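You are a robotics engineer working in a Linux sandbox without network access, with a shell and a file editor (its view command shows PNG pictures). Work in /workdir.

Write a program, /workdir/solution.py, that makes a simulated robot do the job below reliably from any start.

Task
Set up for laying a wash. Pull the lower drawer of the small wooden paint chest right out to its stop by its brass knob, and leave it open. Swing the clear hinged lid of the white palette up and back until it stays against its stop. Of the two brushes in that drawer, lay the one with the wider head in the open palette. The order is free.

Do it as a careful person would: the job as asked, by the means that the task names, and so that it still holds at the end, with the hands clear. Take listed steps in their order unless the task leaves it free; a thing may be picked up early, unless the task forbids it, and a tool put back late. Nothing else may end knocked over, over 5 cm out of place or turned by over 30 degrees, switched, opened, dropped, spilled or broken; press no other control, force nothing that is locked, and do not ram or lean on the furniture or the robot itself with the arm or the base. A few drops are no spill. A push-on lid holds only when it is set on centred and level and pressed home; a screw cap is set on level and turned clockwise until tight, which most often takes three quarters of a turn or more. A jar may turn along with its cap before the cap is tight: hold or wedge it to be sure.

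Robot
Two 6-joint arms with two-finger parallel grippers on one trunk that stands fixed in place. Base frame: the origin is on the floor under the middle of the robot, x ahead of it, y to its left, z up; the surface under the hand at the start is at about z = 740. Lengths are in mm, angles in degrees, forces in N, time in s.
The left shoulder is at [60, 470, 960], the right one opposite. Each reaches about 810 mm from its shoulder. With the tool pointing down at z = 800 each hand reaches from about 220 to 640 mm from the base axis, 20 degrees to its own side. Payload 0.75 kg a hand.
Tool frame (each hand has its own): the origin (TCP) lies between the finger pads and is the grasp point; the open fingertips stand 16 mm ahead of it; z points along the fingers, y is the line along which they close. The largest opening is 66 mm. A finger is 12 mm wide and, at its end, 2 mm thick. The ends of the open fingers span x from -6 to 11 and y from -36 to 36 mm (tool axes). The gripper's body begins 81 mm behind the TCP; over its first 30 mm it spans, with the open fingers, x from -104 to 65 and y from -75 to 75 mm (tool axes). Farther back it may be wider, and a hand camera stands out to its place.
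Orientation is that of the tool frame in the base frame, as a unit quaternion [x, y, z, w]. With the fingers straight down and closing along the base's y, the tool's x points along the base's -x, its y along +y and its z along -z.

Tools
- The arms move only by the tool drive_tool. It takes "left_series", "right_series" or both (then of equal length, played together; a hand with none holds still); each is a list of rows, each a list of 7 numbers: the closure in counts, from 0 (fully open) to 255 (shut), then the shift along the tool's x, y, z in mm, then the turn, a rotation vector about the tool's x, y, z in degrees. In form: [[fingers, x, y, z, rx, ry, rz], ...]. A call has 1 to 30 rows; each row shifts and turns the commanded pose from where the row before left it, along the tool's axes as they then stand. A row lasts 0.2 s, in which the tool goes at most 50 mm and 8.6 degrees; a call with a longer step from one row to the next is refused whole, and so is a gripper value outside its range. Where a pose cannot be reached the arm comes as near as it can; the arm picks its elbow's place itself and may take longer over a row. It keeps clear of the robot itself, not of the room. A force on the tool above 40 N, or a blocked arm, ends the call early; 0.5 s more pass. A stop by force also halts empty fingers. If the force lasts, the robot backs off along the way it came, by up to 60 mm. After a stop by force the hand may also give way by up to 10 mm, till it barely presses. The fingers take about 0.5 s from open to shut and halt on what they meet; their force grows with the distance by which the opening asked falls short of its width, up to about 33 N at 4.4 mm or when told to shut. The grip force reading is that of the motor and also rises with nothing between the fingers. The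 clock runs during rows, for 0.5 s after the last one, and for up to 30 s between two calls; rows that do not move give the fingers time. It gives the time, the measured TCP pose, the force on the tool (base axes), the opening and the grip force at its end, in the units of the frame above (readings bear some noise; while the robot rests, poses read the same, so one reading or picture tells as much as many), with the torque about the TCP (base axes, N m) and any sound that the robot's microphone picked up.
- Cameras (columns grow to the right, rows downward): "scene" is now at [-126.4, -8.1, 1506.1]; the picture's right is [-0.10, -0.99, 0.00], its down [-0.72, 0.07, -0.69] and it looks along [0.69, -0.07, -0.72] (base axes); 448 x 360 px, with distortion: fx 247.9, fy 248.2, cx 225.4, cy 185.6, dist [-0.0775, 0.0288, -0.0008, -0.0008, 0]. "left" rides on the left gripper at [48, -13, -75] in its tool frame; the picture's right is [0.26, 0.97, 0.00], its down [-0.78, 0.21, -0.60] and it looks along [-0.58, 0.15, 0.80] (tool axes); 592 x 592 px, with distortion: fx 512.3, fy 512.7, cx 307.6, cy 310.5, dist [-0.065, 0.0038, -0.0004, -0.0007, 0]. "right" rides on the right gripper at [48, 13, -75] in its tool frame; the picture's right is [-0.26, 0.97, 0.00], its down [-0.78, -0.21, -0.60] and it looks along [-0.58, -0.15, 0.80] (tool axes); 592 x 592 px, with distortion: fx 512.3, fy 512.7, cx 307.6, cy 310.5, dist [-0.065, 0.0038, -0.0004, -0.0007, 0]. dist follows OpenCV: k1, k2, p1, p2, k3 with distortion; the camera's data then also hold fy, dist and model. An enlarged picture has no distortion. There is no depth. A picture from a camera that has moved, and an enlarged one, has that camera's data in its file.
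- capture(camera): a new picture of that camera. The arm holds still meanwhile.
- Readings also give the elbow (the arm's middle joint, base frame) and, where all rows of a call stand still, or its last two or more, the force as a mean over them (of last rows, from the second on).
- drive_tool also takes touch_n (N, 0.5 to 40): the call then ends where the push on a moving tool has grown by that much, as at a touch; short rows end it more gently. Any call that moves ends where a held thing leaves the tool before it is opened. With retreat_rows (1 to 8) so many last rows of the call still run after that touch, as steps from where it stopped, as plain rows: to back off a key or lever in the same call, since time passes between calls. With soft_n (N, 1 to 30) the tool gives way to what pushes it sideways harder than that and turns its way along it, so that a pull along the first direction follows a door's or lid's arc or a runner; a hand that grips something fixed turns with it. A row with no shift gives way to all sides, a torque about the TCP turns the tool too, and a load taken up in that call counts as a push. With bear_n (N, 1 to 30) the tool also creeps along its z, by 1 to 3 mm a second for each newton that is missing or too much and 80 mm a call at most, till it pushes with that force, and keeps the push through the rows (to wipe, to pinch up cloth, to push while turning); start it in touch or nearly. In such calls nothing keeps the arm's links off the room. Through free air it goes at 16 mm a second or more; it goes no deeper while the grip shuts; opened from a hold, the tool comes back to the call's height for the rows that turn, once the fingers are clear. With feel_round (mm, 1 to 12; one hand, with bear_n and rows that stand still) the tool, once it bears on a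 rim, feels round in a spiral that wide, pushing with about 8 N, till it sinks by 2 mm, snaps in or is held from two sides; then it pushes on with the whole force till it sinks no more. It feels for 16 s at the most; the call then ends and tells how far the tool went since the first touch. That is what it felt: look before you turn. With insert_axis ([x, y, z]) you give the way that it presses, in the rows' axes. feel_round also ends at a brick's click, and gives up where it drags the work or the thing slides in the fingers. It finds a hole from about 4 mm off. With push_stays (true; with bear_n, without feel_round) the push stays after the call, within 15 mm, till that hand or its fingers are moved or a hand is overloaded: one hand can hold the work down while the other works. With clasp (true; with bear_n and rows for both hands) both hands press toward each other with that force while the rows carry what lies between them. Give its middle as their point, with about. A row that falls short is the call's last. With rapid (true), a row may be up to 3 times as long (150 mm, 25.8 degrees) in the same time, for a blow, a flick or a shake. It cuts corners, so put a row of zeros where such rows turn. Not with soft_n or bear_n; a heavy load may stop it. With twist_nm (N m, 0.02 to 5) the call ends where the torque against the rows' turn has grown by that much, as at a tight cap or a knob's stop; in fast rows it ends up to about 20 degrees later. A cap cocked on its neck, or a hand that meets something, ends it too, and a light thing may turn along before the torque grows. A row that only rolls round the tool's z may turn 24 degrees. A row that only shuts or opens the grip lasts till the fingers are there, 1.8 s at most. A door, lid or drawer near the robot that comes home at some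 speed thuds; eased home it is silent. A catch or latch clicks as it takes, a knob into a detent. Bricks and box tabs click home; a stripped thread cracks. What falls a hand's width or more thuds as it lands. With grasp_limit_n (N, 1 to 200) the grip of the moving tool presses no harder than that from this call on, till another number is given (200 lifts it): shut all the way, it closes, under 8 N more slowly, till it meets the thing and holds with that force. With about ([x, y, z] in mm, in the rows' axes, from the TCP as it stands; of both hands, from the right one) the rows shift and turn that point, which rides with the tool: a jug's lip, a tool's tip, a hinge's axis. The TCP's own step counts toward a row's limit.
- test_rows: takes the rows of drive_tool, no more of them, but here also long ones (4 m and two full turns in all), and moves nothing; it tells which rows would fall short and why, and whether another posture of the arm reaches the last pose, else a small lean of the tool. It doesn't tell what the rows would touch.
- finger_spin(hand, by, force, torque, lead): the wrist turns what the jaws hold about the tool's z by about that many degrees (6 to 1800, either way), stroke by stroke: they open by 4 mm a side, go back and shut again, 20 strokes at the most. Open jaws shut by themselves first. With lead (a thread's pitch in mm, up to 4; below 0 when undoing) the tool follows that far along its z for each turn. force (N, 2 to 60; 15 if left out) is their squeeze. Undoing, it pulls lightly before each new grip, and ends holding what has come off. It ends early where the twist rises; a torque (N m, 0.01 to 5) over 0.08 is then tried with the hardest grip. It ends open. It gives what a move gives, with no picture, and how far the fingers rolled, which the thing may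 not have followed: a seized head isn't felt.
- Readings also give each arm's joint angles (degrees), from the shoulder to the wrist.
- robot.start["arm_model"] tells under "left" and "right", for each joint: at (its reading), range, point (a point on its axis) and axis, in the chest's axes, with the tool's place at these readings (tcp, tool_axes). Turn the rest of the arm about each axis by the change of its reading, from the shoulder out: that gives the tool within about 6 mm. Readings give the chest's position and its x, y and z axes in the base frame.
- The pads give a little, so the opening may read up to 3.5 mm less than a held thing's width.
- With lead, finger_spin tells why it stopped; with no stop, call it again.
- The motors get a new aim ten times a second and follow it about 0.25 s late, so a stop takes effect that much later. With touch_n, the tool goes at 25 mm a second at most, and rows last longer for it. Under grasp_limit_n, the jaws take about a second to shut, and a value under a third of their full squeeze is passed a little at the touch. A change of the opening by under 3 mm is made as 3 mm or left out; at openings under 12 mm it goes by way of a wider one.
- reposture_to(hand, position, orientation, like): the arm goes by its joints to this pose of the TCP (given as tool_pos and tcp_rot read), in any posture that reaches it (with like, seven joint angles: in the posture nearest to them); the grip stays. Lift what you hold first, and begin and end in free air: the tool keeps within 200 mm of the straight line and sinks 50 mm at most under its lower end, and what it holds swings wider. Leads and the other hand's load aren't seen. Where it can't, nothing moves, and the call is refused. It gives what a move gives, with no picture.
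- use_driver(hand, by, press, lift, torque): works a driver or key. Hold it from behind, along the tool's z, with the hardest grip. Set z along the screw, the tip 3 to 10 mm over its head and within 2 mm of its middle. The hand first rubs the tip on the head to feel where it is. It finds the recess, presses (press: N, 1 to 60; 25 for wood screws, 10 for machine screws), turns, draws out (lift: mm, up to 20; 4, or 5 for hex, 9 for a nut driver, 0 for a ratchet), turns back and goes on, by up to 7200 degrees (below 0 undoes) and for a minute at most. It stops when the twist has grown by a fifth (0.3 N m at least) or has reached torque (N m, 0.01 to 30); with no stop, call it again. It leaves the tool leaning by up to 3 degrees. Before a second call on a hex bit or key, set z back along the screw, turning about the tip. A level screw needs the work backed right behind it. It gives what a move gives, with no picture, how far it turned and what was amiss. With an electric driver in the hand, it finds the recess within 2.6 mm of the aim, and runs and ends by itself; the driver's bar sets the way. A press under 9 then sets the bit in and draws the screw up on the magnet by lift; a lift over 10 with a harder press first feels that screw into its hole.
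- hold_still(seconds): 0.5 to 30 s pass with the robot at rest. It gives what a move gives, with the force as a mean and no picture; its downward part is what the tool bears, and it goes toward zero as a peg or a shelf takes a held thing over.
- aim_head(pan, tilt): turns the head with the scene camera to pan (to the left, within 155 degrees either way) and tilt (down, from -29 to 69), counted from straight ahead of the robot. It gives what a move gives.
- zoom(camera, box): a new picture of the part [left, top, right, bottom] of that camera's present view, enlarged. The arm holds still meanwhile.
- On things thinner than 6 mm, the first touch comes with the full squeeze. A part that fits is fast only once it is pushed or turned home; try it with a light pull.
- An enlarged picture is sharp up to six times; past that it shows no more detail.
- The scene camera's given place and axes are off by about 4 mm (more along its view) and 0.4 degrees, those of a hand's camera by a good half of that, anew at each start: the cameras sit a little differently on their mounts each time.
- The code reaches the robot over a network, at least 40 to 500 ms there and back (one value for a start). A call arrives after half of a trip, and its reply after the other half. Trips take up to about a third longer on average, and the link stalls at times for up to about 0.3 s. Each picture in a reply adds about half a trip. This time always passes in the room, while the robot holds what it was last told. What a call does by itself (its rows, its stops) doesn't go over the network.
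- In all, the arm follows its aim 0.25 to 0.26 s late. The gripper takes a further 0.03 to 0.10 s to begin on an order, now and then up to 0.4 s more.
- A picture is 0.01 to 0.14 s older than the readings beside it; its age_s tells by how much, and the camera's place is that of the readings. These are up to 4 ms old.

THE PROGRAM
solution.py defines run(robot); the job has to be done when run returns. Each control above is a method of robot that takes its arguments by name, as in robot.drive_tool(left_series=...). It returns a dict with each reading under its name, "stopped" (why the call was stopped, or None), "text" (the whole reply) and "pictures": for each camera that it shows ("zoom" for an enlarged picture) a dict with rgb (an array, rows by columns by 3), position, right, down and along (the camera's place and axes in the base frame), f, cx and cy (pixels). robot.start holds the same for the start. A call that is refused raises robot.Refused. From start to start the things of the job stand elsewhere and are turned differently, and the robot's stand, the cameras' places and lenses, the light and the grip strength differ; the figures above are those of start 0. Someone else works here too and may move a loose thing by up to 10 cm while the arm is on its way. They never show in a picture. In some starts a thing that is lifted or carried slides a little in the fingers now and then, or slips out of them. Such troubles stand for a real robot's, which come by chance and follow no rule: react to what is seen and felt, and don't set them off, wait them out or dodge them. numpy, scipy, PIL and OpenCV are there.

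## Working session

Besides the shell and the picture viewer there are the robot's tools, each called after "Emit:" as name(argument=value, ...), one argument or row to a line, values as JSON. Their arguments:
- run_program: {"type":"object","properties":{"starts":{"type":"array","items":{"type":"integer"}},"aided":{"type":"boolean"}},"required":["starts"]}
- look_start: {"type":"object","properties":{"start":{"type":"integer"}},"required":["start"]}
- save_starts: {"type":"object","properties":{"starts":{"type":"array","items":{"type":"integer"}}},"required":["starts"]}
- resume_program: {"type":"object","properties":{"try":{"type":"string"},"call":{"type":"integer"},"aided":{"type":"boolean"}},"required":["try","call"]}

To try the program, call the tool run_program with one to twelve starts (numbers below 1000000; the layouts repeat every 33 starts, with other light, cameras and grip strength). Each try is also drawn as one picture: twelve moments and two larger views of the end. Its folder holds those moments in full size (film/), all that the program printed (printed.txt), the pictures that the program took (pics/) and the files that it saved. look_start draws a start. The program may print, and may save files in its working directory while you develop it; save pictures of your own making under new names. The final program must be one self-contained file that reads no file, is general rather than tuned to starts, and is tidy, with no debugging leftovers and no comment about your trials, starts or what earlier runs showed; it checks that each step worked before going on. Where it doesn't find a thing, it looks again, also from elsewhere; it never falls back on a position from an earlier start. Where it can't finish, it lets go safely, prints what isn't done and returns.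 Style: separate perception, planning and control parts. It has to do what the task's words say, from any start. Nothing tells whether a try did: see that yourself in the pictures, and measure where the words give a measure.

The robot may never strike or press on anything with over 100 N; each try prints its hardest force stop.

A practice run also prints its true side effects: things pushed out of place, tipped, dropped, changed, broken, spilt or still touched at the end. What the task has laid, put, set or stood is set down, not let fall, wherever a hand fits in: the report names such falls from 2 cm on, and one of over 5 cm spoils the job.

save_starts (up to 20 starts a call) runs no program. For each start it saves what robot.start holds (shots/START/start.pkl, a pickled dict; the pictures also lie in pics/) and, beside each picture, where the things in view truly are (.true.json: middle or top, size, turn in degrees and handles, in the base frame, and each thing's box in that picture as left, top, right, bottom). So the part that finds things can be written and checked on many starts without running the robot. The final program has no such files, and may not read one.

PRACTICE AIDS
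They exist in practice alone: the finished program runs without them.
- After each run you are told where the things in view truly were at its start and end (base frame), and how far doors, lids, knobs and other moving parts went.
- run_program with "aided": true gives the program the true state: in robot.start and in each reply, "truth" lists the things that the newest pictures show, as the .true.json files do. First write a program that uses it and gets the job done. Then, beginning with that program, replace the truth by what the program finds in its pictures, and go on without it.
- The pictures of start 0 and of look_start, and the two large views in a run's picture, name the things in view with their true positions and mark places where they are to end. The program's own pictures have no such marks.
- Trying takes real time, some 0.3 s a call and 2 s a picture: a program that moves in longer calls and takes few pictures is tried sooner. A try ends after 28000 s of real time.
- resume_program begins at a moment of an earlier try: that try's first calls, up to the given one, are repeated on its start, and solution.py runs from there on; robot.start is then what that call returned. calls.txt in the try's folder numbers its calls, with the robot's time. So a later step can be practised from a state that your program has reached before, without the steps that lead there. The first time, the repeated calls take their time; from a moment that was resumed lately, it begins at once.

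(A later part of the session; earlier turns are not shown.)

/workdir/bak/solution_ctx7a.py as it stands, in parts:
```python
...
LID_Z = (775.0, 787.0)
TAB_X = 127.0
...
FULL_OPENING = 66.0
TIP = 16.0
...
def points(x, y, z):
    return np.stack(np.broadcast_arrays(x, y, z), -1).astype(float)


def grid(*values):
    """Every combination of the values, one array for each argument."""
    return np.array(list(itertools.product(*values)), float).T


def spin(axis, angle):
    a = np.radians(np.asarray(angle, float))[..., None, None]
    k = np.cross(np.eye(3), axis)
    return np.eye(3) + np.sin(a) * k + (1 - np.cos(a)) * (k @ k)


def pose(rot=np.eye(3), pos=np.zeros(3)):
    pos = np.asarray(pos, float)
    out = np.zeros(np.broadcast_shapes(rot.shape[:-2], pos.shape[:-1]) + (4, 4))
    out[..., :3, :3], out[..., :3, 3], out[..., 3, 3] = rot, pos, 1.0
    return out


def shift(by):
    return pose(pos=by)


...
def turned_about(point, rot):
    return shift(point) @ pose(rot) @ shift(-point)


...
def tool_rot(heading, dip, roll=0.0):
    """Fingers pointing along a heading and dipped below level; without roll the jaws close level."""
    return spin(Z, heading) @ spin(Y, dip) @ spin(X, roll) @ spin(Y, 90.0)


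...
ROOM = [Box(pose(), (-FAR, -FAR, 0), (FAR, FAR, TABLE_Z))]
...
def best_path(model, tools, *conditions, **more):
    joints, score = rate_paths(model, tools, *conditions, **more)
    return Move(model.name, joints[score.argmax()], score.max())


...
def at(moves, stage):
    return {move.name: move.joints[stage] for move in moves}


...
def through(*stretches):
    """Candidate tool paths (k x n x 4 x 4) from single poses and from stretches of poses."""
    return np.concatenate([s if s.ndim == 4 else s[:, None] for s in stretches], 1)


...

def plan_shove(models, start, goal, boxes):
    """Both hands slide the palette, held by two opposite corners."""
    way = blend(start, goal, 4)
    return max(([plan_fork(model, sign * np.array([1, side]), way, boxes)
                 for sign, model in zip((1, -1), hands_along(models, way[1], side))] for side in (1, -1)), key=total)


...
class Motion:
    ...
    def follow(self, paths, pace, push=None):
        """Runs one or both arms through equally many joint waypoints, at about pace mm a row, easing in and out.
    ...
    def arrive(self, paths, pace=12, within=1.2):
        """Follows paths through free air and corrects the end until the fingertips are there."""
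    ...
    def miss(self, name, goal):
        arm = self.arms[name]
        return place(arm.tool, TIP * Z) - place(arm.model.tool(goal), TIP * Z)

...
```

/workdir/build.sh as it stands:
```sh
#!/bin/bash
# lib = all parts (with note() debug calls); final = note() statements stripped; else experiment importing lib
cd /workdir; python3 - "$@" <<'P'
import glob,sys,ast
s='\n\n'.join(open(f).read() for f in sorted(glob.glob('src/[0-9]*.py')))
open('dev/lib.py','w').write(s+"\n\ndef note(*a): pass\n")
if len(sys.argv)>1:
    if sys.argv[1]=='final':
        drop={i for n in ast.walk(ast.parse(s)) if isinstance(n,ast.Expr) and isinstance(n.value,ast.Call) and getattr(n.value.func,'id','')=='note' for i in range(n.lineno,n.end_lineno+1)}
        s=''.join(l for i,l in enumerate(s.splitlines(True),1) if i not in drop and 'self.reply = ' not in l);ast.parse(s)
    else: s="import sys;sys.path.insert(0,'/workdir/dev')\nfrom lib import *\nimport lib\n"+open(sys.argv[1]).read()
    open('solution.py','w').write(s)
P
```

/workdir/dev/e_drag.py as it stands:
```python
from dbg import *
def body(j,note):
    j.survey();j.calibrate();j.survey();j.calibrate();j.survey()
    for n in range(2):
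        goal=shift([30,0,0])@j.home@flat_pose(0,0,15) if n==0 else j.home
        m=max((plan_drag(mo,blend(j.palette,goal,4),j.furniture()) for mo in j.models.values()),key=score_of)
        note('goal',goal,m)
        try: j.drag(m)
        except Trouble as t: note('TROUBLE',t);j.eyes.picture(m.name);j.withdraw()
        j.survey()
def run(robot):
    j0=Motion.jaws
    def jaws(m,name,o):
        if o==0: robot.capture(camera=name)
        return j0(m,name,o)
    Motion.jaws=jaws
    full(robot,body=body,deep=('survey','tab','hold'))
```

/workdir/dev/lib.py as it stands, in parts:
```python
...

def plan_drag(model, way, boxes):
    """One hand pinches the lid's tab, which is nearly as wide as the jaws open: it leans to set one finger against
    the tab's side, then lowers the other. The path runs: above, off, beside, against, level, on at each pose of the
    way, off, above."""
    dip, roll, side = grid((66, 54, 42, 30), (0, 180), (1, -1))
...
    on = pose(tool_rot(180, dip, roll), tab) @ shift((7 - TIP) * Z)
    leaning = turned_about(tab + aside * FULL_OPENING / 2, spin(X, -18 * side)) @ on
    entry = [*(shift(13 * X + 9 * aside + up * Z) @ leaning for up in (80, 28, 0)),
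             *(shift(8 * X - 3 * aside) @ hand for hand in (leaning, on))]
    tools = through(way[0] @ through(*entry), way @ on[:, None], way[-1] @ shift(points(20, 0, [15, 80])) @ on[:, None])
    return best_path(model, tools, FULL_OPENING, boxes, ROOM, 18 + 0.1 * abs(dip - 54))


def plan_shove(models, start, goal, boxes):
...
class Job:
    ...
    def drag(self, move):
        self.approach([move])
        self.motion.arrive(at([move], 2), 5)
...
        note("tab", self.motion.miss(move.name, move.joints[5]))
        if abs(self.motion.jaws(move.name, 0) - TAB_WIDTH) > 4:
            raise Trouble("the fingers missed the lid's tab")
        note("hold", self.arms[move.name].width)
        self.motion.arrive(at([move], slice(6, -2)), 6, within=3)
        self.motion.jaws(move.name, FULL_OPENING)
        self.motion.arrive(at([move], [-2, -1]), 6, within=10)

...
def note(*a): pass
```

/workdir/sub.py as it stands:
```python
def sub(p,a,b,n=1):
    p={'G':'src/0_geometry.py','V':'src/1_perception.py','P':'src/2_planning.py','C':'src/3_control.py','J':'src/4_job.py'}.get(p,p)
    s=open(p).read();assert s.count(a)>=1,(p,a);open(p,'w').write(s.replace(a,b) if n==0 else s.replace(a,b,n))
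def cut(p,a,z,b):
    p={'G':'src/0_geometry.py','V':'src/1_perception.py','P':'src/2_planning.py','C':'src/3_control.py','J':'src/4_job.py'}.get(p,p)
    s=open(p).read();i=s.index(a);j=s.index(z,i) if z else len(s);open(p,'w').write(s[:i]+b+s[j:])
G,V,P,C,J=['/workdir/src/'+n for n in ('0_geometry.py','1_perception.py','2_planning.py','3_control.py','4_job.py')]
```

View /workdir/v/b.png

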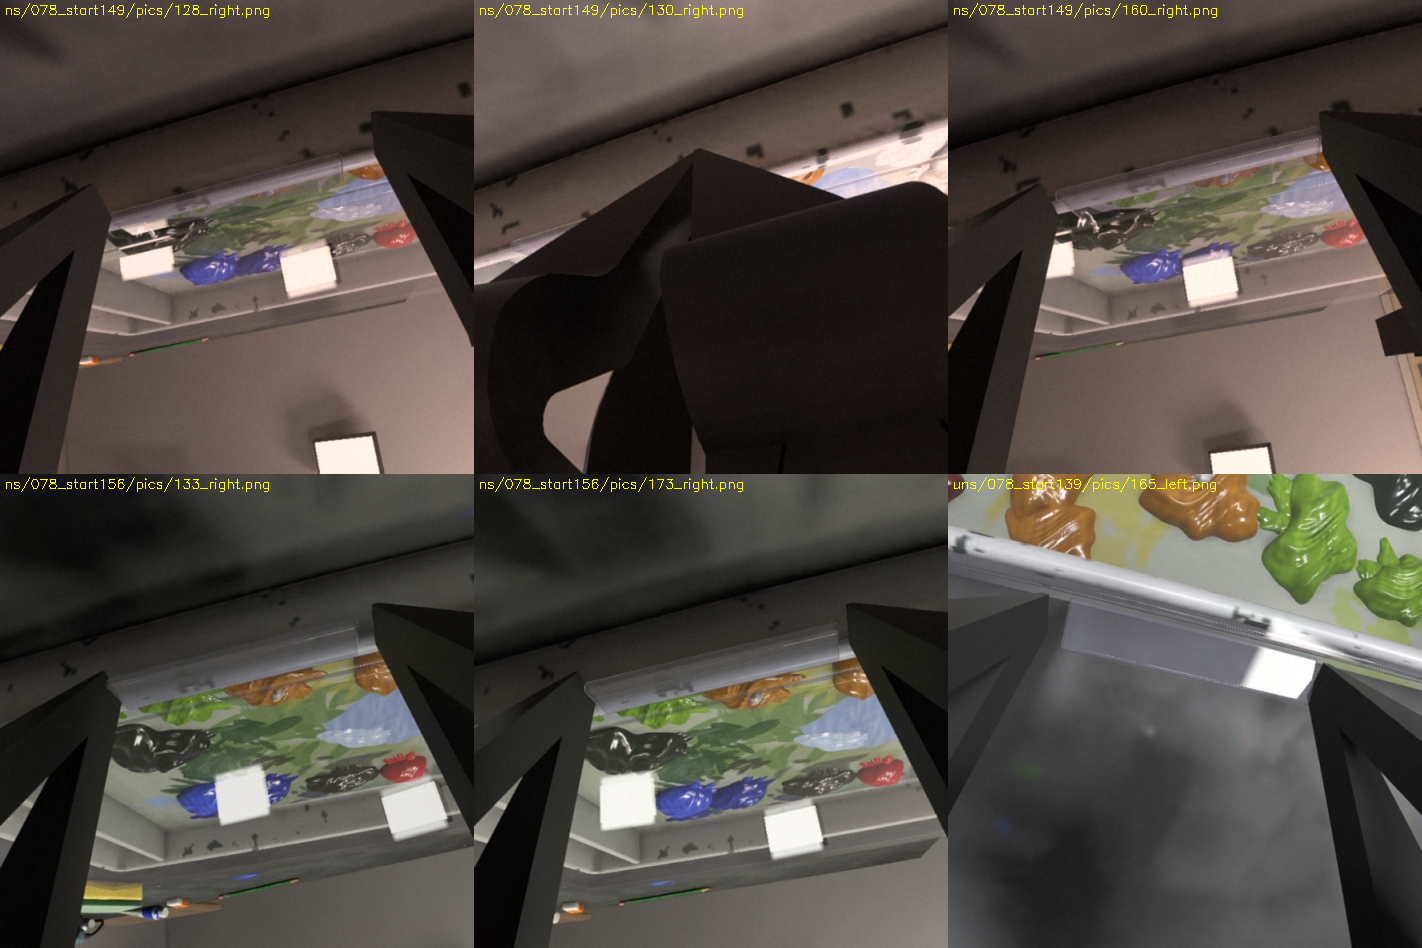

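```bash
cd /workdir && python3 - <<'E'
from sub import *
cut(P,'def plan_drag(','def plan_shove(','''def plan_drag(model, way, boxes):
    """One hand pinches the lid's tab, which is nearly as wide as the jaws open: one finger goes ahead and sets itself
    against the tab's side. The path runs: above, off, beside, against, on at each pose of the way, off, above."""
    dip, roll, side = grid((66, 54, 42, 30), (0, 180), (1, -1))
    tab, aside = points(TAB_X - 6, 0, LID_Z[0] + 5), points(0, side, 0)
    on = pose(tool_rot(180, dip, roll), tab) @ shift((7 - TIP) * Z)
    askew = turned_about(tab + aside * FULL_OPENING / 2, spin(Z, 15 * side)) @ on
    entry = [shift(out * X + by * aside + up * Z) @ askew for out, by, up in ((25, 9, 80), (25, 9, 5), (0, 9, 0), (0, -5, 0))]
    tools = through(way[0] @ through(*entry, shift(-3 * aside) @ on), way[1:] @ on[:, None],
                    way[-1] @ shift(points(25, 0, [10, 80])) @ on[:, None])
    return best_path(model, tools, FULL_OPENING, boxes, ROOM, 18 + 0.1 * abs(dip - 54))


''')
sub(J,'''        self.motion.arrive(at([move], 2), 5)
        self.motion.follow(at([move], [3, 4, 5]), 4)
        note("tab", self.motion.miss(move.name, move.joints[5]))''','''        self.motion.follow(at([move], [2, 3, 4]), 4)
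        note("tab", self.motion.miss(move.name, move.joints[4]))''')
sub(J,'slice(6, -2)), 6, within=3','slice(5, -2)), 6, within=3')
E
./build.sh dev/e_drag.py; awk 'length>125' src/*.py | wc -l; awk '{print length}' bak/solution_ctx7a.py | sort -n | tail -3
```

```text
1
120
120
120
```

Emit:
run_program(
  starts=[149,139,156,123,116,125],
  aided=true,
)

```text
start 149: the program ran to its end; ended at 374 s after 145 calls; force stops 0; side effects: lower drawer was not taken as far as it goes; picture: runs/079_start149/film.png
truly, at the start (base frame, mm): lower paint drawer middle [785.0, -340.0, 769.0], slid to 0.0 (shut 0.0, open 155.0); palette lid middle [380.0, 41.0, 784.0], turned to -0.0 degrees (shut 0.0, open 109.0); palette middle [380.0, 44.0, 756.0], turned -93.0 degrees
truly, at the end (base frame, mm): lower paint drawer middle [785.0, -340.0, 769.0], slid to 0.0 (shut 0.0, open 155.0); palette lid middle [382.0, 48.0, 784.0], turned to -0.0 degrees (shut 0.0, open 109.0); palette middle [383.0, 51.0, 756.0], turned -94.0 degrees
truly, parts that move: lower paint drawer slides from 0 (shut) to 155 (open) mm: 0 at the start, 0 to 0 on the way, 0 at the end; palette lid turns from 0 (shut) to 109 (open) degrees: -0 at the start, -0 to -0 on the way, -0 at the end; upper paint drawer slides from 0 (shut) to 155 (open) mm: 0 at the start, 0 to 0 on the way, 0 at the end; easel frame turns from 0 (shut) to 7 (open) degrees: 0 at the start, 0 to 0 on the way, 0 at the end

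start 139: the program ran to its end; ended at 338 s after 137 calls; force stops 0; side effects: lower drawer was not taken as far as it goes; picture: runs/079_start139/film.png
truly, at the start (base frame, mm): lower paint drawer middle [784.0, -191.0, 769.0], slid to 0.0 (shut 0.0, open 155.0); palette lid middle [405.0, 184.0, 784.0], turned to -0.0 degrees (shut 0.0, open 109.0); palette middle [405.0, 181.0, 756.0], turned 90.0 degrees
truly, at the end (base frame, mm): lower paint drawer middle [784.0, -191.0, 769.0], slid to 0.0 (shut 0.0, open 155.0); palette lid middle [434.0, 91.0, 784.0], turned to -0.0 degrees (shut 0.0, open 109.0); palette middle [435.0, 88.0, 756.0], turned 104.0 degrees
truly, parts that move: lower paint drawer slides from 0 (shut) to 155 (open) mm: 0 at the start, 0 to 0 on the way, 0 at the end; palette lid turns from 0 (shut) to 109 (open) degrees: -0 at the start, -0 to -0 on the way, -0 at the end; upper paint drawer slides from 0 (shut) to 155 (open) mm: 0 at the start, 0 to 0 on the way, 0 at the end

start 156: the program ran to its end; ended at 402 s after 144 calls; force stops 0; side effects: lower drawer was not taken as far as it goes; picture: runs/079_start156/film.png
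truly, at the start (base frame, mm): lower paint drawer middle [784.0, -241.0, 769.0], slid to 0.0 (shut 0.0, open 155.0); palette lid middle [406.0, 148.0, 784.0], turned to -0.0 degrees (shut 0.0, open 109.0); palette middle [407.0, 151.0, 756.0], turned -106.0 degrees
truly, at the end (base frame, mm): lower paint drawer middle [784.0, -241.0, 769.0], slid to 0.0 (shut 0.0, open 155.0); palette lid middle [405.0, 148.0, 784.0], turned to -0.0 degrees (shut 0.0, open 109.0); palette middle [405.0, 151.0, 756.0], turned -105.0 degrees
truly, parts that move: lower paint drawer slides from 0 (shut) to 155 (open) mm: 0 at the start, 0 to 0 on the way, 0 at the end; palette lid turns from 0 (shut) to 109 (open) degrees: -0 at the start, -0 to -0 on the way, -0 at the end; upper paint drawer slides from 0 (shut) to 155 (open) mm: 0 at the start, 0 to 0 on the way, 0 at the end

start 123: the program ran to its end; ended at 435 s after 147 calls; force stops 0; side effects: lower drawer was not taken as far as it goes; picture: runs/079_start123/film.png
truly, at the start (base frame, mm): lower paint drawer middle [784.0, -241.0, 769.0], slid to 0.0 (shut 0.0, open 155.0); palette lid middle [406.0, 148.0, 784.0], turned to -0.0 degrees (shut 0.0, open 109.0); palette middle [407.0, 151.0, 756.0], turned -106.0 degrees
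truly, at the end (base frame, mm): lower paint drawer middle [784.0, -241.0, 769.0], slid to 0.0 (shut 0.0, open 155.0); palette lid middle [404.0, 150.0, 784.0], turned to -0.0 degrees (shut 0.0, open 109.0); palette middle [405.0, 153.0, 756.0], turned -105.0 degrees
truly, parts that move: lower paint drawer slides from 0 (shut) to 155 (open) mm: 0 at the start, 0 to 0 on the way, 0 at the end; palette lid turns from 0 (shut) to 109 (open) degrees: -0 at the start, -0 to -0 on the way, -0 at the end; upper paint drawer slides from 0 (shut) to 155 (open) mm: 0 at the start, 0 to 0 on the way, 0 at the end

start 116: the program ran to its end; ended at 408 s after 152 calls; force stops 1, the hardest at 40 N; side effects: lower drawer was not taken as far as it goes; picture: runs/079_start116/film.png
truly, at the start (base frame, mm): lower paint drawer middle [785.0, -340.0, 769.0], slid to 0.0 (shut 0.0, open 155.0); palette lid middle [380.0, 41.0, 784.0], turned to -0.0 degrees (shut 0.0, open 109.0); palette middle [380.0, 44.0, 756.0], turned -93.0 degrees
truly, at the end (base frame, mm): lower paint drawer middle [785.0, -340.0, 769.0], slid to 0.0 (shut 0.0, open 155.0); palette lid middle [380.0, 47.0, 784.0], turned to -0.0 degrees (shut 0.0, open 109.0); palette middle [381.0, 50.0, 756.0], turned -93.0 degrees
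truly, parts that move: lower paint drawer slides from 0 (shut) to 155 (open) mm: 0 at the start, 0 to 0 on the way, 0 at the end; palette lid turns from 0 (shut) to 109 (open) degrees: -0 at the start, -0 to -0 on the way, -0 at the end; upper paint drawer slides from 0 (shut) to 155 (open) mm: 0 at the start, 0 to 0 on the way, 0 at the end

start 125: the program ran to its end; ended at 357 s after 133 calls; force stops 0; side effects: lower drawer was not taken as far as it goes; picture: runs/079_start125/film.png
truly, at the start (base frame, mm): lower paint drawer middle [785.0, -240.0, 769.0], slid to 0.0 (shut 0.0, open 155.0); palette lid middle [391.0, -38.0, 784.0], turned to -0.0 degrees (shut 0.0, open 109.0); palette middle [391.0, -35.0, 756.0], turned -90.0 degrees
truly, at the end (base frame, mm): lower paint drawer middle [785.0, -240.0, 769.0], slid to 0.0 (shut 0.0, open 155.0); palette lid middle [393.0, -33.0, 784.0], turned to -0.0 degrees (shut 0.0, open 109.0); palette middle [393.0, -30.0, 756.0], turned -91.0 degrees
truly, parts that move: lower paint drawer slides from 0 (shut) to 155 (open) mm: 0 at the start, 0 to 0 on the way, 0 at the end; palette lid turns from 0 (shut) to 109 (open) degrees: -0 at the start, -0 to -0 on the way, -0 at the end; upper paint drawer slides from 0 (shut) to 155 (open) mm: 0 at the start, 0 to 0 on the way, 0 at the end
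```

```bash
cd /workdir && for s in 149 139 156 123 116 125; do grep -E "^(goal|tab|hold|TROUBLE|miss|survey)" runs/079_start$s/notes.txt | tail -n +4 | sed -E 's/survey (<[^>]*>) <[^>]*> [0-9.]+ [-0-9.]+/S\1/; s/T\[.*//' | cut -c1-160 | tr '\n' '|'; echo; done
```

```text
goal <412 36 y-78.6> r4 |tab [-1.5 -2.2 -4.1] |hold 59.5 |S<412 41 y-79.3> #112 |goal <382 36 y-93.6> r4 |tab [-1.8 -1.3 -4.2] |hold 59.8 |S<384 43 y-94.0> #142 |
goal <437 181 y104.8> l4 |tab [-0.39 -0.16 -2.6] |hold 59.7 |S<432 174 y102.6> #117 |goal <407 181 y89.8> l4 |TROUBLE the palette does not lie as it did <drag approach confirm_palette> #123 |S<437 88 y103.7> #135 |
goal <434 146 y-91.7> r4 |tab [1.0 -0.74 0.17] |hold 59.7 |S<434 147 y-91.8> #115 |goal <404 146 y-106.7> r4 |tab [2.2 1.4 1.4] |hold 59.7 |S<403 145 y-105.7> #141 |
goal <447 149 y-91.5> r4 |tab [0.26 -2.0 0.05] |hold 59.6 |S<448 151 y-91.8> #117 |goal <417 149 y-106.5> r4 |tab [1.7 -0.70 -0.86] |hold 59.6 |S<414 151 y-105.5> #144 |
goal <400 53 y-78.3> r4 |tab [-1.5 -1.8 -2.9] |hold 59.5 |TROUBLE stopped in row 1 (right hand): the force on the tool passed its limit  <drag jaws jaws _send> #108 |S<402 62 y-78.6> #119 |goal <370 53 y-93.3> r4 |tab [-0.24 -2.5 -4.1] |hold 59.5 |S<371 58 y-93.2> #149 |
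goal <414 -39 y-75.0> r4 |TROUBLE the palette does not lie as it did <drag approach confirm_palette> #91 |S<441 -30 y-88.8> #103 |goal <384 -39 y-90.0> r4 |tab [-1.1 1.0 -1.7] |hold 59.6 |S<387 -35 y-90.7> #131 |
```

```bash
cd /workdir; sed -n 116,130p runs/079_start139/calls.txt | tr '\n' '|'; echo; ls runs/079_start139/pics | grep png | tail -14 | tr '\n' ' '; echo; sed -n 84,94p runs/079_start125/calls.txt | tr '\n' '|'; ls runs/079_start125/pics | grep png | sed -n 28,48p | tr '\n' ' '; echo; sed -n 100,112p runs/079_start116/calls.txt | tr '\n' '|'
```

```text
116 304.7 s zoom|117 305.3 s zoom|118 305.5 s zoom|119 305.7 s capture|120 309.2 s drive_tool|121 313.5 s drive_tool|122 313.6 s zoom|123 318.3 s drive_tool|124 318.4 s zoom|125 318.7 s capture|126 322.1 s drive_tool|127 326.1 s drive_tool|128 328.3 s drive_tool|129 331.6 s drive_tool|130 335.6 s drive_tool|
142_zoom.png 143_zoom.png 144_zoom.png 145_scene.png 148_zoom.png 150_zoom.png 151_left.png 158_zoom.png 159_zoom.png 160_scene.png 161_zoom.png 162_zoom.png 163_zoom.png 164_scene.png 
84 244.6 s capture|85 248.8 s drive_tool|86 253.6 s drive_tool|87 253.9 s zoom|88 258.6 s drive_tool|89 260.9 s drive_tool|90 263.4 s drive_tool|91 263.6 s zoom|92 264.2 s capture|93 266.8 s drive_tool|94 270.1 s drive_tool|067_zoom.png 068_scene.png 072_right.png 077_right.png 083_right.png 089_right.png 093_right.png 097_right.png 102_zoom.png 103_zoom.png 104_zoom.png 105_scene.png 106_zoom.png 107_zoom.png 108_zoom.png 109_scene.png 112_zoom.png 117_zoom.png 118_right.png 125_zoom.png 126_zoom.png 
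100 285.7 s drive_tool|101 289.6 s drive_tool|102 294.3 s drive_tool|103 294.5 s capture|104 294.8 s capture|105 296.4 s drive_tool|106 296.7 s capture|107 301.9 s drive_tool|108 307.9 s drive_tool|109 308.8 s drive_tool|110 309.0 s capture|111 311.4 s drive_tool|112 317.3 s drive_tool|
```

```bash
cd /workdir && wc -l src/*.py && cat build.sh && cat sub.py
```

```text
  204 src/0_geometry.py
  413 src/1_perception.py
  587 src/2_planning.py
  164 src/3_control.py
  499 src/4_job.py
 1867 total
#!/bin/bash
# lib = all parts (with note() debug calls); final = note() statements stripped; else experiment importing lib
cd /workdir; python3 - "$@" <<'P'
import glob,sys,ast
s='\n\n'.join(open(f).read() for f in sorted(glob.glob('src/[0-9]*.py')))
open('dev/lib.py','w').write(s+"\n\ndef note(*a): pass\n")
if len(sys.argv)>1:
    if sys.argv[1]=='final':
        drop={i for n in ast.walk(ast.parse(s)) if isinstance(n,ast.Expr) and isinstance(n.value,ast.Call) and getattr(n.value.func,'id','')=='note' for i in range(n.lineno,n.end_lineno+1)}
        s=''.join(l for i,l in enumerate(s.splitlines(True),1) if i not in drop and 'self.reply = ' not in l);ast.parse(s)
    else: s="import sys;sys.path.insert(0,'/workdir/dev')\nfrom lib import *\nimport lib\n"+open(sys.argv[1]).read()
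    open('solution.py','w').write(s)
P
def sub(p,a,b,n=1):
    p={'G':'src/0_geometry.py','V':'src/1_perception.py','P':'src/2_planning.py','C':'src/3_control.py','J':'src/4_job.py'}.get(p,p)
    s=open(p).read();assert s.count(a)>=1,(p,a);open(p,'w').write(s.replace(a,b) if n==0 else s.replace(a,b,n))
def cut(p,a,z,b):
    p={'G':'src/0_geometry.py','V':'src/1_perception.py','P':'src/2_planning.py','C':'src/3_control.py','J':'src/4_job.py'}.get(p,p)
    s=open(p).read();i=s.index(a);j=s.index(z,i) if z else len(s);open(p,'w').write(s[:i]+b+s[j:])
G,V,P,C,J=['/workdir/src/'+n for n in ('0_geometry.py','1_perception.py','2_planning.py','3_control.py','4_job.py')]
```

```bash
cd /workdir && cat src/4_job.py
```

```text
# ======================================================================================
# The job
# ======================================================================================

HEAD_POSES = ((5, 52), (35, 55), (-25, 52), (5, 40))
PRY_FORCE = 20.0
HARDEST_PRY = 38.0
SHOVE_FORCE = 5.0
FLOOR_FORCE = 5.0
NEARLY_OUT = DRAWER_TRAVEL - 15
MOST_TROUBLES = 20


class Job:
    """Looks at the scene, does the next step that is missing, and looks again."""

    def __init__(self, robot):
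        self.motion = Motion(robot)
        self.arms = self.motion.arms
        self.eyes = Eyes(robot)
        self.pry_force = PRY_FORCE
        self.palette = self.home = self.chest = self.board = self.paints = self.veiled = self.brush = None
        self.holder = self.grip = self.stop_seen = None
        self.lid_angle = self.travel = self.press_down = self.shoves = 0
        self.unlatched = self.pulled = False
        self.narrow = []

    # ---- getting about ----

    @property
    def models(self):
        return {name: arm.model for name, arm in self.arms.items()}

    def other(self, arm):
        return next(other for other in self.arms.values() if other is not arm)

    def furniture(self):
        return furniture(self.chest, self.travel)

    def things(self):
        return TRUNK if self.home is None else [*self.furniture(), *palette_boxes(self.palette, self.lid_angle)]

    def obstacles(self, arm):
        return [*ROOM, *self.things(), *arm_boxes(self.other(arm).model, self.other(arm).joints)]

    def go(self, arm, joints):
        load = place(np.linalg.inv(self.grip), BRUSH_OUTLINE) if arm is self.holder else NO_LOAD
        for waypoint in plan_transit(arm.model, arm.joints, joints, arm.width, self.obstacles(arm), load)[1:]:
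            self.motion.follow({arm.name: waypoint}, 28)

    def begin(self, move, opening=None):
        if move.score == -np.inf:
            raise Trouble("the next move is out of reach")
        if opening is not None:
            self.motion.jaws(move.name, opening)
        self.go(self.arms[move.name], move.joints[0])

    def park(self):
        for arm in self.arms.values():
            if abs(arm.joints - parked(arm.model)).max() > 8:
                self.go(arm, parked(arm.model))

    def withdraw(self):
        """After a trouble, takes the fingers back from whatever they are at."""
        if self.holder and not holds_brush(self.holder.width):
            self.holder = None
        for arm in self.arms.values():
            if arm is not self.holder and arm.opening == 0:
                self.motion.jaws(arm.name, arm.width + 14)
            for _ in range(3):
                with contextlib.suppress(Trouble):
                    escape = plan_escape(arm.model, arm.joints, arm.width, self.obstacles(arm))
                    self.motion.arrive({arm.name: escape}, 8, within=20)
                    break

    # ---- looking ----

    def palette_view(self, palette):
        return self.eyes.close_up(palette, (-135, -185, RIM_Z), (135, 185, RIM_Z))

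    def paint_colours(self):
        return vividness(self.palette_view(self.palette), self.palette)

    def board_view(self):
        return self.eyes.close_up(self.chest, (-70, -130, BOARD_Z), (320, 270, BOARD_Z))

    def look_from_hand(self, spot):
        arm = self.other(self.holder) if self.holder else self.arms["left" if spot[1] > 0 else "right"]
        for joints in plan_looks(arm.model, spot, 330, self.obstacles(arm), 2):
            self.motion.jaws(arm.name, FULL_OPENING)
            self.go(arm, joints)
            yield self.eyes.from_hand(arm)

    def find_palette(self):
        """Looks where the palette was, then at every light rectangle. Once known, it is told by its paints."""
        def guesses():
            if self.palette is not None:
                yield self.palette
            yield from light_rectangles(self.eyes.overview(), TRAY_HALF + 3, RIM_Z - 6)

        for guess in guesses():
            if self.paints is None:
                palette, share = fit_tray(self.palette_view(guess), guess)
            else:
                guess = track_paint(self.paints, self.palette_view(guess), guess)
                palette, share = (None, 0) if guess is None else fit_rim(self.palette_view(guess), guess, (6, 3))
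            note("share", share, guess, palette)
            if share > 0.5:
                return palette
        raise Trouble("the palette is not to be seen")

    def find_chest(self):
        for board in light_rectangles(self.eyes.overview(), BOARD_HALF, BOARD_Z):
            guess = board @ shift(-BOARD_MIDDLE * X)
            chest = fit_chest(self.eyes.close_up(guess, (0, -200, TABLE_Z), (20, 200, BOARD_Z)), guess)
            if chest is not None:
                return chest
        raise Trouble("the paint chest is not to be seen")

    def follow_chest(self):
        before, self.board = self.board, self.board_view()
        self.chest = track_chest(before, self.board, self.chest)

    def wide_brush(self, brushes, floor):
        """The wide one of the brushes on one floor, or None. Among the paints a ferrule cannot be measured,
        but no other brush than the one that was picked up can have got there."""
        if floor == DRAWER_FLOOR and len(brushes) > 1 and not self.narrow:
            self.narrow = brushes[1:]
        for brush in brushes:
            if (self.grip is not None if floor == TRAY_FLOOR else is_wide(brush)) and is_new(brush.frame, self.narrow):
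                return brush.frame
        return None

    def find_brush(self):
        """Looks in the drawer and in the palette, from the head and then from a hand, and last over the table."""
        def from_head(spot):
            return [self.eyes.close_up(shift(spot), (-170, -190, 0), (170, 190, 0))]

        likely = [place(self.chest, [-50, 0, DRAWER_FLOOR]), place(self.palette, TRAY_FLOOR * Z)]
        table = place(self.chest @ TABLE_EDGE, points(*grid((120, 320), (200, 0, 400, -200, 600)), TABLE_Z))
        for spots, look in ((likely, from_head), (likely, self.look_from_hand), (table, from_head)):
            for spot in spots:
                for view in look(spot):
                    brushes = [brush for brush in find_brushes(view, shift(spot + HANDLE_RADIUS * Z), 200)
                               if floor_at(brush.frame[:3, 3], self.palette, self.chest) == spot[2]]
                    note("brush", spot[2], *[[b.frame, b.width] for b in brushes])
                    wide = self.wide_brush(brushes, spot[2])
                    if wide is not None:
                        return wide
        raise Trouble("the wide brush is not to be seen")

    def first_look(self):
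        for pan, tilt in HEAD_POSES:
            self.eyes.turn(pan, tilt)
            with contextlib.suppress(Trouble):
                self.chest, self.palette = self.find_chest(), self.find_palette()
                self.home, self.paints = self.palette, paint_features(self.palette_view(self.palette), self.palette)
                return
        raise Trouble("the palette and the paint chest are not both to be seen")

    def survey(self):
        """Sees where everything is and how far the job has got."""
        self.park()
        if self.home is None:
            self.first_look()
        self.palette = self.find_palette()
        if self.veiled is not None:
            self.lid_angle = LID_STOP if is_unveiled(self.paint_colours(), self.veiled) else 0.0
        if self.travel < 5:
            with contextlib.suppress(Trouble):
                self.chest = self.find_chest()
            self.board = self.board_view()
        else:
            self.follow_chest()
        self.travel = measure_travel(self.eyes.close_up(self.chest, (-200, -90, KNOB_Z), (40, 90, KNOB_Z)), self.chest)
        if self.pulled:
            self.stop_seen = self.stop_seen or self.travel
            self.pulled = self.travel > max(NEARLY_OUT, self.stop_seen - 4)
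            note("stop", self.travel, self.stop_seen)
        note("survey", self.palette, self.chest, self.lid_angle, self.travel)
        self.brush = None
        if self.pulled and self.lid_angle and not self.holder:
            self.brush = self.find_brush()
            self.park()

    def calibrate(self):
        """Learns where the fingers of one arm truly are, from pictures of the palette."""
        arm = next(arm for arm in self.arms.values() if arm.model is arm.nominal)
        looks = []
        for joints in plan_looks(arm.nominal, place(self.palette, RIM_Z * Z), 330, self.obstacles(arm), 6):
            self.go(arm, joints)
            looks.append((arm.joints, self.eyes.picture(arm.name)))
        self.park()
        self.confirm_palette()
        model, share = fit_arm(arm.name, looks, self.paints, self.palette)
        note("cal", share)
        if share < 0.55:
            raise Trouble(f"the {arm.name} hand's pictures of the palette do not agree")
        arm.model = model

    # ---- the palette ----

    def confirm_palette(self, within=5.0):
        """Makes sure that the tray lies level where it did; gives the little that it has shifted."""
        view = self.palette_view(self.palette)
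        guess = track_paint(self.paints, view, self.palette)
        palette, share = fit_rim(view, self.palette) if guess is None else fit_rim(view, guess, (6, 3))
        note("confirm", share, mismatch(palette, self.palette), guess is not None and mismatch(guess, self.palette))
        if share < 0.25 or mismatch(palette, self.palette) > within or is_tipped(self.paints, view, palette):
            raise Trouble("the palette does not lie as it did")
        return (palette - self.palette)[:3, 3]

    def approach(self, moves):
        for move in sorted(moves, key=score_of):
            self.begin(move, FULL_OPENING)
        self.confirm_palette()
        self.motion.arrive(at(moves, 1))
        self.confirm_palette()

    def squeeze(self, moves, stage, force, pace=4):
        """Both hands press toward each other while they go through a part of their moves."""
        paths = at(moves, stage)
        front, rear = (self.arms[name].model.tool(np.atleast_2d(path)[-1]) for name, path in paths.items())
        across = unit((rear - front)[:3, 3] * [1, 1, 0])
        self.motion.follow(paths, pace, dict(zip(paths, force * np.array([1.1 * across - 0.05 * Z, -0.9 * across]))))

    def clasp(self, moves, force):
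        self.approach(moves)
        self.squeeze(moves, 2, 0.15 * force)
        self.motion.rest(moves[1].name)
        self.squeeze(moves, 2, force)

    def unclasp(self, moves, on, off, above):
        self.squeeze(moves, on, 0)
        self.motion.arrive(at(moves, off), 6, within=5)
        self.motion.arrive(at(moves, above), within=10)

    def worth_shoving(self, goal):
        """Each further shove toward a goal needs a better reason."""
        return mismatch(goal, self.palette) > 3 + 3 * self.shoves

    def drag(self, move):
        self.approach([move])
        self.motion.follow(at([move], [2, 3, 4]), 4)
        note("tab", self.motion.miss(move.name, move.joints[4]))
        if abs(self.motion.jaws(move.name, 0) - TAB_WIDTH) > 4:
            raise Trouble("the fingers missed the lid's tab")
        note("hold", self.arms[move.name].width)
        self.motion.arrive(at([move], slice(5, -2)), 6, within=3)
        self.motion.jaws(move.name, FULL_OPENING)
        self.motion.arrive(at([move], [-2, -1]), 6, within=10)

    def shove(self, goal):
        moves = plan_shove(self.models, self.palette, goal, self.furniture())
        note("shove", goal, moves)
        if len(moves) == 1:
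            self.drag(*moves)
        else:
            self.clasp(moves, SHOVE_FORCE)
            self.squeeze(moves, slice(3, -2), SHOVE_FORCE, 6)
            self.unclasp(moves, -3, -2, -1)
        self.shoves += 1

    def pry(self):
        """Undoes the catch. If the tray has risen with the lid, it is set down, and the next time is harder."""
        moves = plan_pry(self.models, self.palette, self.furniture(), self.pry_force)
        note("pry", moves, self.pry_force, [m.joints[2:-2, 2].min() for m in moves])
        try:
            self.clasp(moves, 0.6 * self.pry_force)
            self.squeeze(moves, 3, 0.9 * self.pry_force)
            self.squeeze(moves, 4, self.pry_force)
            self.squeeze(moves, 5, self.pry_force)
        except Overload:
            self.pry_force -= 3
            raise
        self.pry_force = min(self.pry_force + 8, HARDEST_PRY)
        self.squeeze(moves, 5, SHOVE_FORCE)
        self.unlatched, self.shoves = not is_tipped(self.paints, self.palette_view(self.palette), self.palette), 0
        if self.unlatched:
            self.unclasp(moves, -3, -2, -1)
        else:
            self.unclasp(moves, [4, 3, 2], 1, 0)

    def unlatch(self):
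        end = plan_open_place(self.models, self.palette, self.home, self.chest, self.furniture())
        spot = plan_pry_place(self.models, self.palette, end, self.chest, self.furniture(), self.pry_force)
        if self.worth_shoving(spot):
            self.shove(spot)
        else:
            self.pry()

    def swing(self):
        """Swings the lid to its stop. If the tray rises with it, the catch still holds: it is set down again."""
        moves = plan_swing(self.models, self.palette, self.furniture())
        note("swing", moves)
        if total(moves) == -np.inf:
            raise Trouble("no arm can follow the lid")
        lift, last = moves[:1], moves[-1:]
        self.veiled = self.paint_colours()
        self.approach(lift)
        self.unlatched = False
        self.motion.arrive(at(lift, 2), 6)
        for stage in (3, 4):
            self.motion.follow(at(lift, stage), 6)
            try:
                self.confirm_palette(16)
            except Trouble:
                self.motion.arrive(at(lift, slice(stage - 1, 0, -1)), 5, within=5)
                raise
        self.motion.follow(at(lift, slice(5, -1)), 10)
        if len(moves) > 1:
            self.lid_angle = lid_angle_at(self.palette, self.arms[lift[0].name].tool) - 5
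            with contextlib.suppress(Trouble):
                last = [displaced(self.models[last[0].name], last[0], self.confirm_palette(40))]
            self.begin(last[0], FULL_OPENING)
            self.motion.arrive(at(last, 1))
            self.motion.follow(at(last, slice(2, 6)), 8)
            self.motion.arrive(at(lift, -1), 8, within=10)
            self.motion.follow(at(last, slice(6, -1)), 10)
        self.lid_angle = LID_STOP
        self.motion.arrive(at(last, -1), 8, within=10)

    def open_up(self):
        """Makes room for the lid and the drawer if need be, and opens the one that had better come first."""
        spot = plan_open_place(self.models, self.palette, self.home, self.chest, self.furniture())
        if self.worth_shoving(spot):
            self.shove(spot)
        elif not self.pulled and plan_opening(self.models, self.palette, self.chest)[0]:
            self.pull()
        else:
            self.swing()

    # ---- the drawer ----

    def take_knob(self):
        move = plan_pull(self.models, self.chest, self.travel, [*TRUNK, *palette_boxes(self.palette, self.lid_angle)])
        arm = self.arms[move.name]
        self.begin(move, KNOB_OPENING)
        self.motion.arrive(at([move], 0))
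        expected = place(self.chest, [-self.travel, 0, KNOB_Z])
        knob = find_knob(self.eyes.from_hand(arm), expected)
        if knob is None:
            raise Trouble("the knob is not where it was")
        self.confirm_palette()
        move = displaced(arm.model, move, knob - expected)
        self.motion.arrive(at([move], 1), 7)
        if abs(self.motion.jaws(arm.name, 0) - KNOB_SIZE) > 5:
            raise Trouble("the fingers missed the knob")
        note("knob", move, knob - expected)
        return move

    def draw_to_stop(self, move):
        """Pulls until the light chest begins to come along, or the hand gets no farther.
        If the chest comes along early, the next pull bears down on the knob to keep it in place."""
        arm, chests, travels = self.arms[move.name], [self.chest], [self.travel]
        for stage in range(2, len(PULLS) + 1):
            self.motion.follow(at([move], stage), 8, {arm.name: -self.press_down * Z})
            self.follow_chest()
            self.travel = -place(np.linalg.inv(self.chest), arm.tool[:3, 3])[0]
            travels.append(self.travel)
            note("pulling", stage, self.travel, mismatch(self.chest, chests[0]), arm.width)
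            if self.travel < NEARLY_OUT:
                chests.append(self.chest)
            elif mismatch(self.chest, chests[-1]) > 1.5 or (stage > 6 and self.travel - travels[-3] < 2):
                return
            if mismatch(self.chest, chests[0]) > 15:
                self.press_down += 8
                raise Trouble("the chest came along with its drawer")
        raise Trouble("the drawer has not come to its stop")

    def pull(self):
        """A drawer that was already out, and tears its knob from the fingers, is at its stop too."""
        move = self.take_knob()
        with contextlib.suppress(Slip) if self.travel > NEARLY_OUT else contextlib.nullcontext():
            self.draw_to_stop(move)
        self.motion.rest(move.name)
        self.motion.jaws(move.name, KNOB_OPENING)
        self.travel, self.pulled, self.stop_seen = DRAWER_TRAVEL, True, None
        self.motion.arrive(at([move], [-2, -1]), 8, within=10)

    # ---- the brush ----

    def check_hold(self, arm):
        note("hold", arm.name, arm.width)
        if not holds_brush(arm.width):
            raise Trouble("the brush is not between the fingers")

    def pick(self):
        grip, move = plan_pick(self.models, self.brush, self.palette, self.things())
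        arm = self.arms[move.name]
        self.begin(move, FULL_OPENING)
        self.motion.arrive(at([move], 0))
        aside = sight_handle(self.eyes.from_hand(arm), self.brush, station_of(grip))
        note("pick", move, aside)
        if aside is None:
            raise Trouble("the brush is not where it was")
        moves = [displaced(arm.model, move, aside * self.brush[:3, 1])]
        self.motion.jaws(arm.name, BRUSH_OPENING)
        self.motion.arrive(at(moves, [1, 2]), 8)
        self.motion.follow(at(moves, 3), 5, {arm.name: -FLOOR_FORCE * Z})
        note("floor", self.motion.miss(arm.name, moves[0].joints[3]))
        self.motion.jaws(arm.name, 0)
        self.check_hold(arm)
        self.holder, self.grip = arm, grip
        self.motion.follow(at(moves, [2, 1, 0]), 8)
        self.check_hold(arm)

    def confirm_grip(self):
        """Makes sure that the brush sits in the fingers as it did; if not, learns how it sits now."""
        tool = self.holder.tool
        grip = sight_grip(self.eyes.close_up(tool, (-130, 0, -110), (130, 0, 130)), tool, self.grip)
        note("grip", grip is not None and place(self.grip @ np.linalg.inv(grip), points([0, 70], 0, 0)).ravel())
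        if grip is not None and has_slid(self.grip, grip):
            self.grip = grip
            raise Trouble("the brush has slid in the fingers")

    def hand_over(self):
        giver, taker = self.holder, self.other(self.holder)
        grip, (give, take) = plan_meeting(giver.model, self.grip, taker.model, self.palette,
                                          self.eyes.wide.position, self.things())
        note("meet", give, take)
        self.begin(give)
        self.motion.arrive(at([give], 1))
        self.begin(take, KNOB_OPENING)
        self.check_hold(giver)
        self.confirm_grip()
        self.motion.arrive(at([take], 1), 7)
        if not holds_brush(self.motion.jaws(taker.name, 0)):
            self.leave()
            raise Trouble("the other hand missed the brush")
        self.holder, self.grip = taker, grip
        self.motion.jaws(giver.name, KNOB_OPENING)
        self.motion.arrive(at([give], 0), 8, within=10)
        self.go(giver, parked(giver.model))

    def set_down(self, move):
        self.check_hold(self.holder)
        self.motion.arrive(at([move], [1, 2]), 8)
        self.motion.arrive(at([move], 3), 5, within=5)
        note("down", self.motion.miss(move.name, move.joints[3]))
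        self.motion.jaws(move.name, BRUSH_OPENING)
        self.holder = None
        self.motion.arrive(at([move], [2, 1, 0]), 8, within=10)

    def move_brush(self):
        if not self.holder:
            self.pick()
        if plan_lay(self.holder.model, self.grip, self.palette, self.things()).score < EASY_SCORE:
            self.hand_over()
        move = plan_lay(self.holder.model, self.grip, self.palette, self.things())
        note("lay", move)
        self.begin(move)
        self.confirm_palette()
        self.set_down(move)

    # ---- the whole ----

    def missing(self):
        laid = self.brush is not None and lies_in_tray(self.brush, self.palette)
        parts = (("the lid is not open", self.lid_angle == LID_STOP), ("the drawer is not pulled out", self.pulled),
                 ("the wide brush is not in the palette", laid))
        return [text for text, done in parts if not done]

    def next_step(self):
        if any(arm.model is arm.nominal for arm in self.arms.values()):
            return self.calibrate
        if not self.lid_angle:
            return self.open_up if self.unlatched else self.unlatch
        return self.move_brush if self.pulled else self.pull

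    def leave(self):
        self.withdraw()
        if self.holder:
            move = plan_put_aside(self.holder.model, self.grip, self.chest, self.things())
            self.begin(move)
            self.set_down(move)
        self.park()


def run(robot):
    job = Job(robot)
    troubles = 0
    for _ in range(30):
        try:
            if troubles:
                job.withdraw()
            job.survey()
            if not job.missing() or troubles == MOST_TROUBLES:
                break
            job.next_step()()
        except (Trouble, robot.Refused) as trouble:
            print("Trouble:", trouble)
            note("TROUBLE", trouble)
            troubles += 1
            if troubles > MOST_TROUBLES:
                break
    with contextlib.suppress(Trouble, robot.Refused):
        job.leave()
    print("Not done: " + "; ".join(job.missing()) if job.missing() else "Done.")
```

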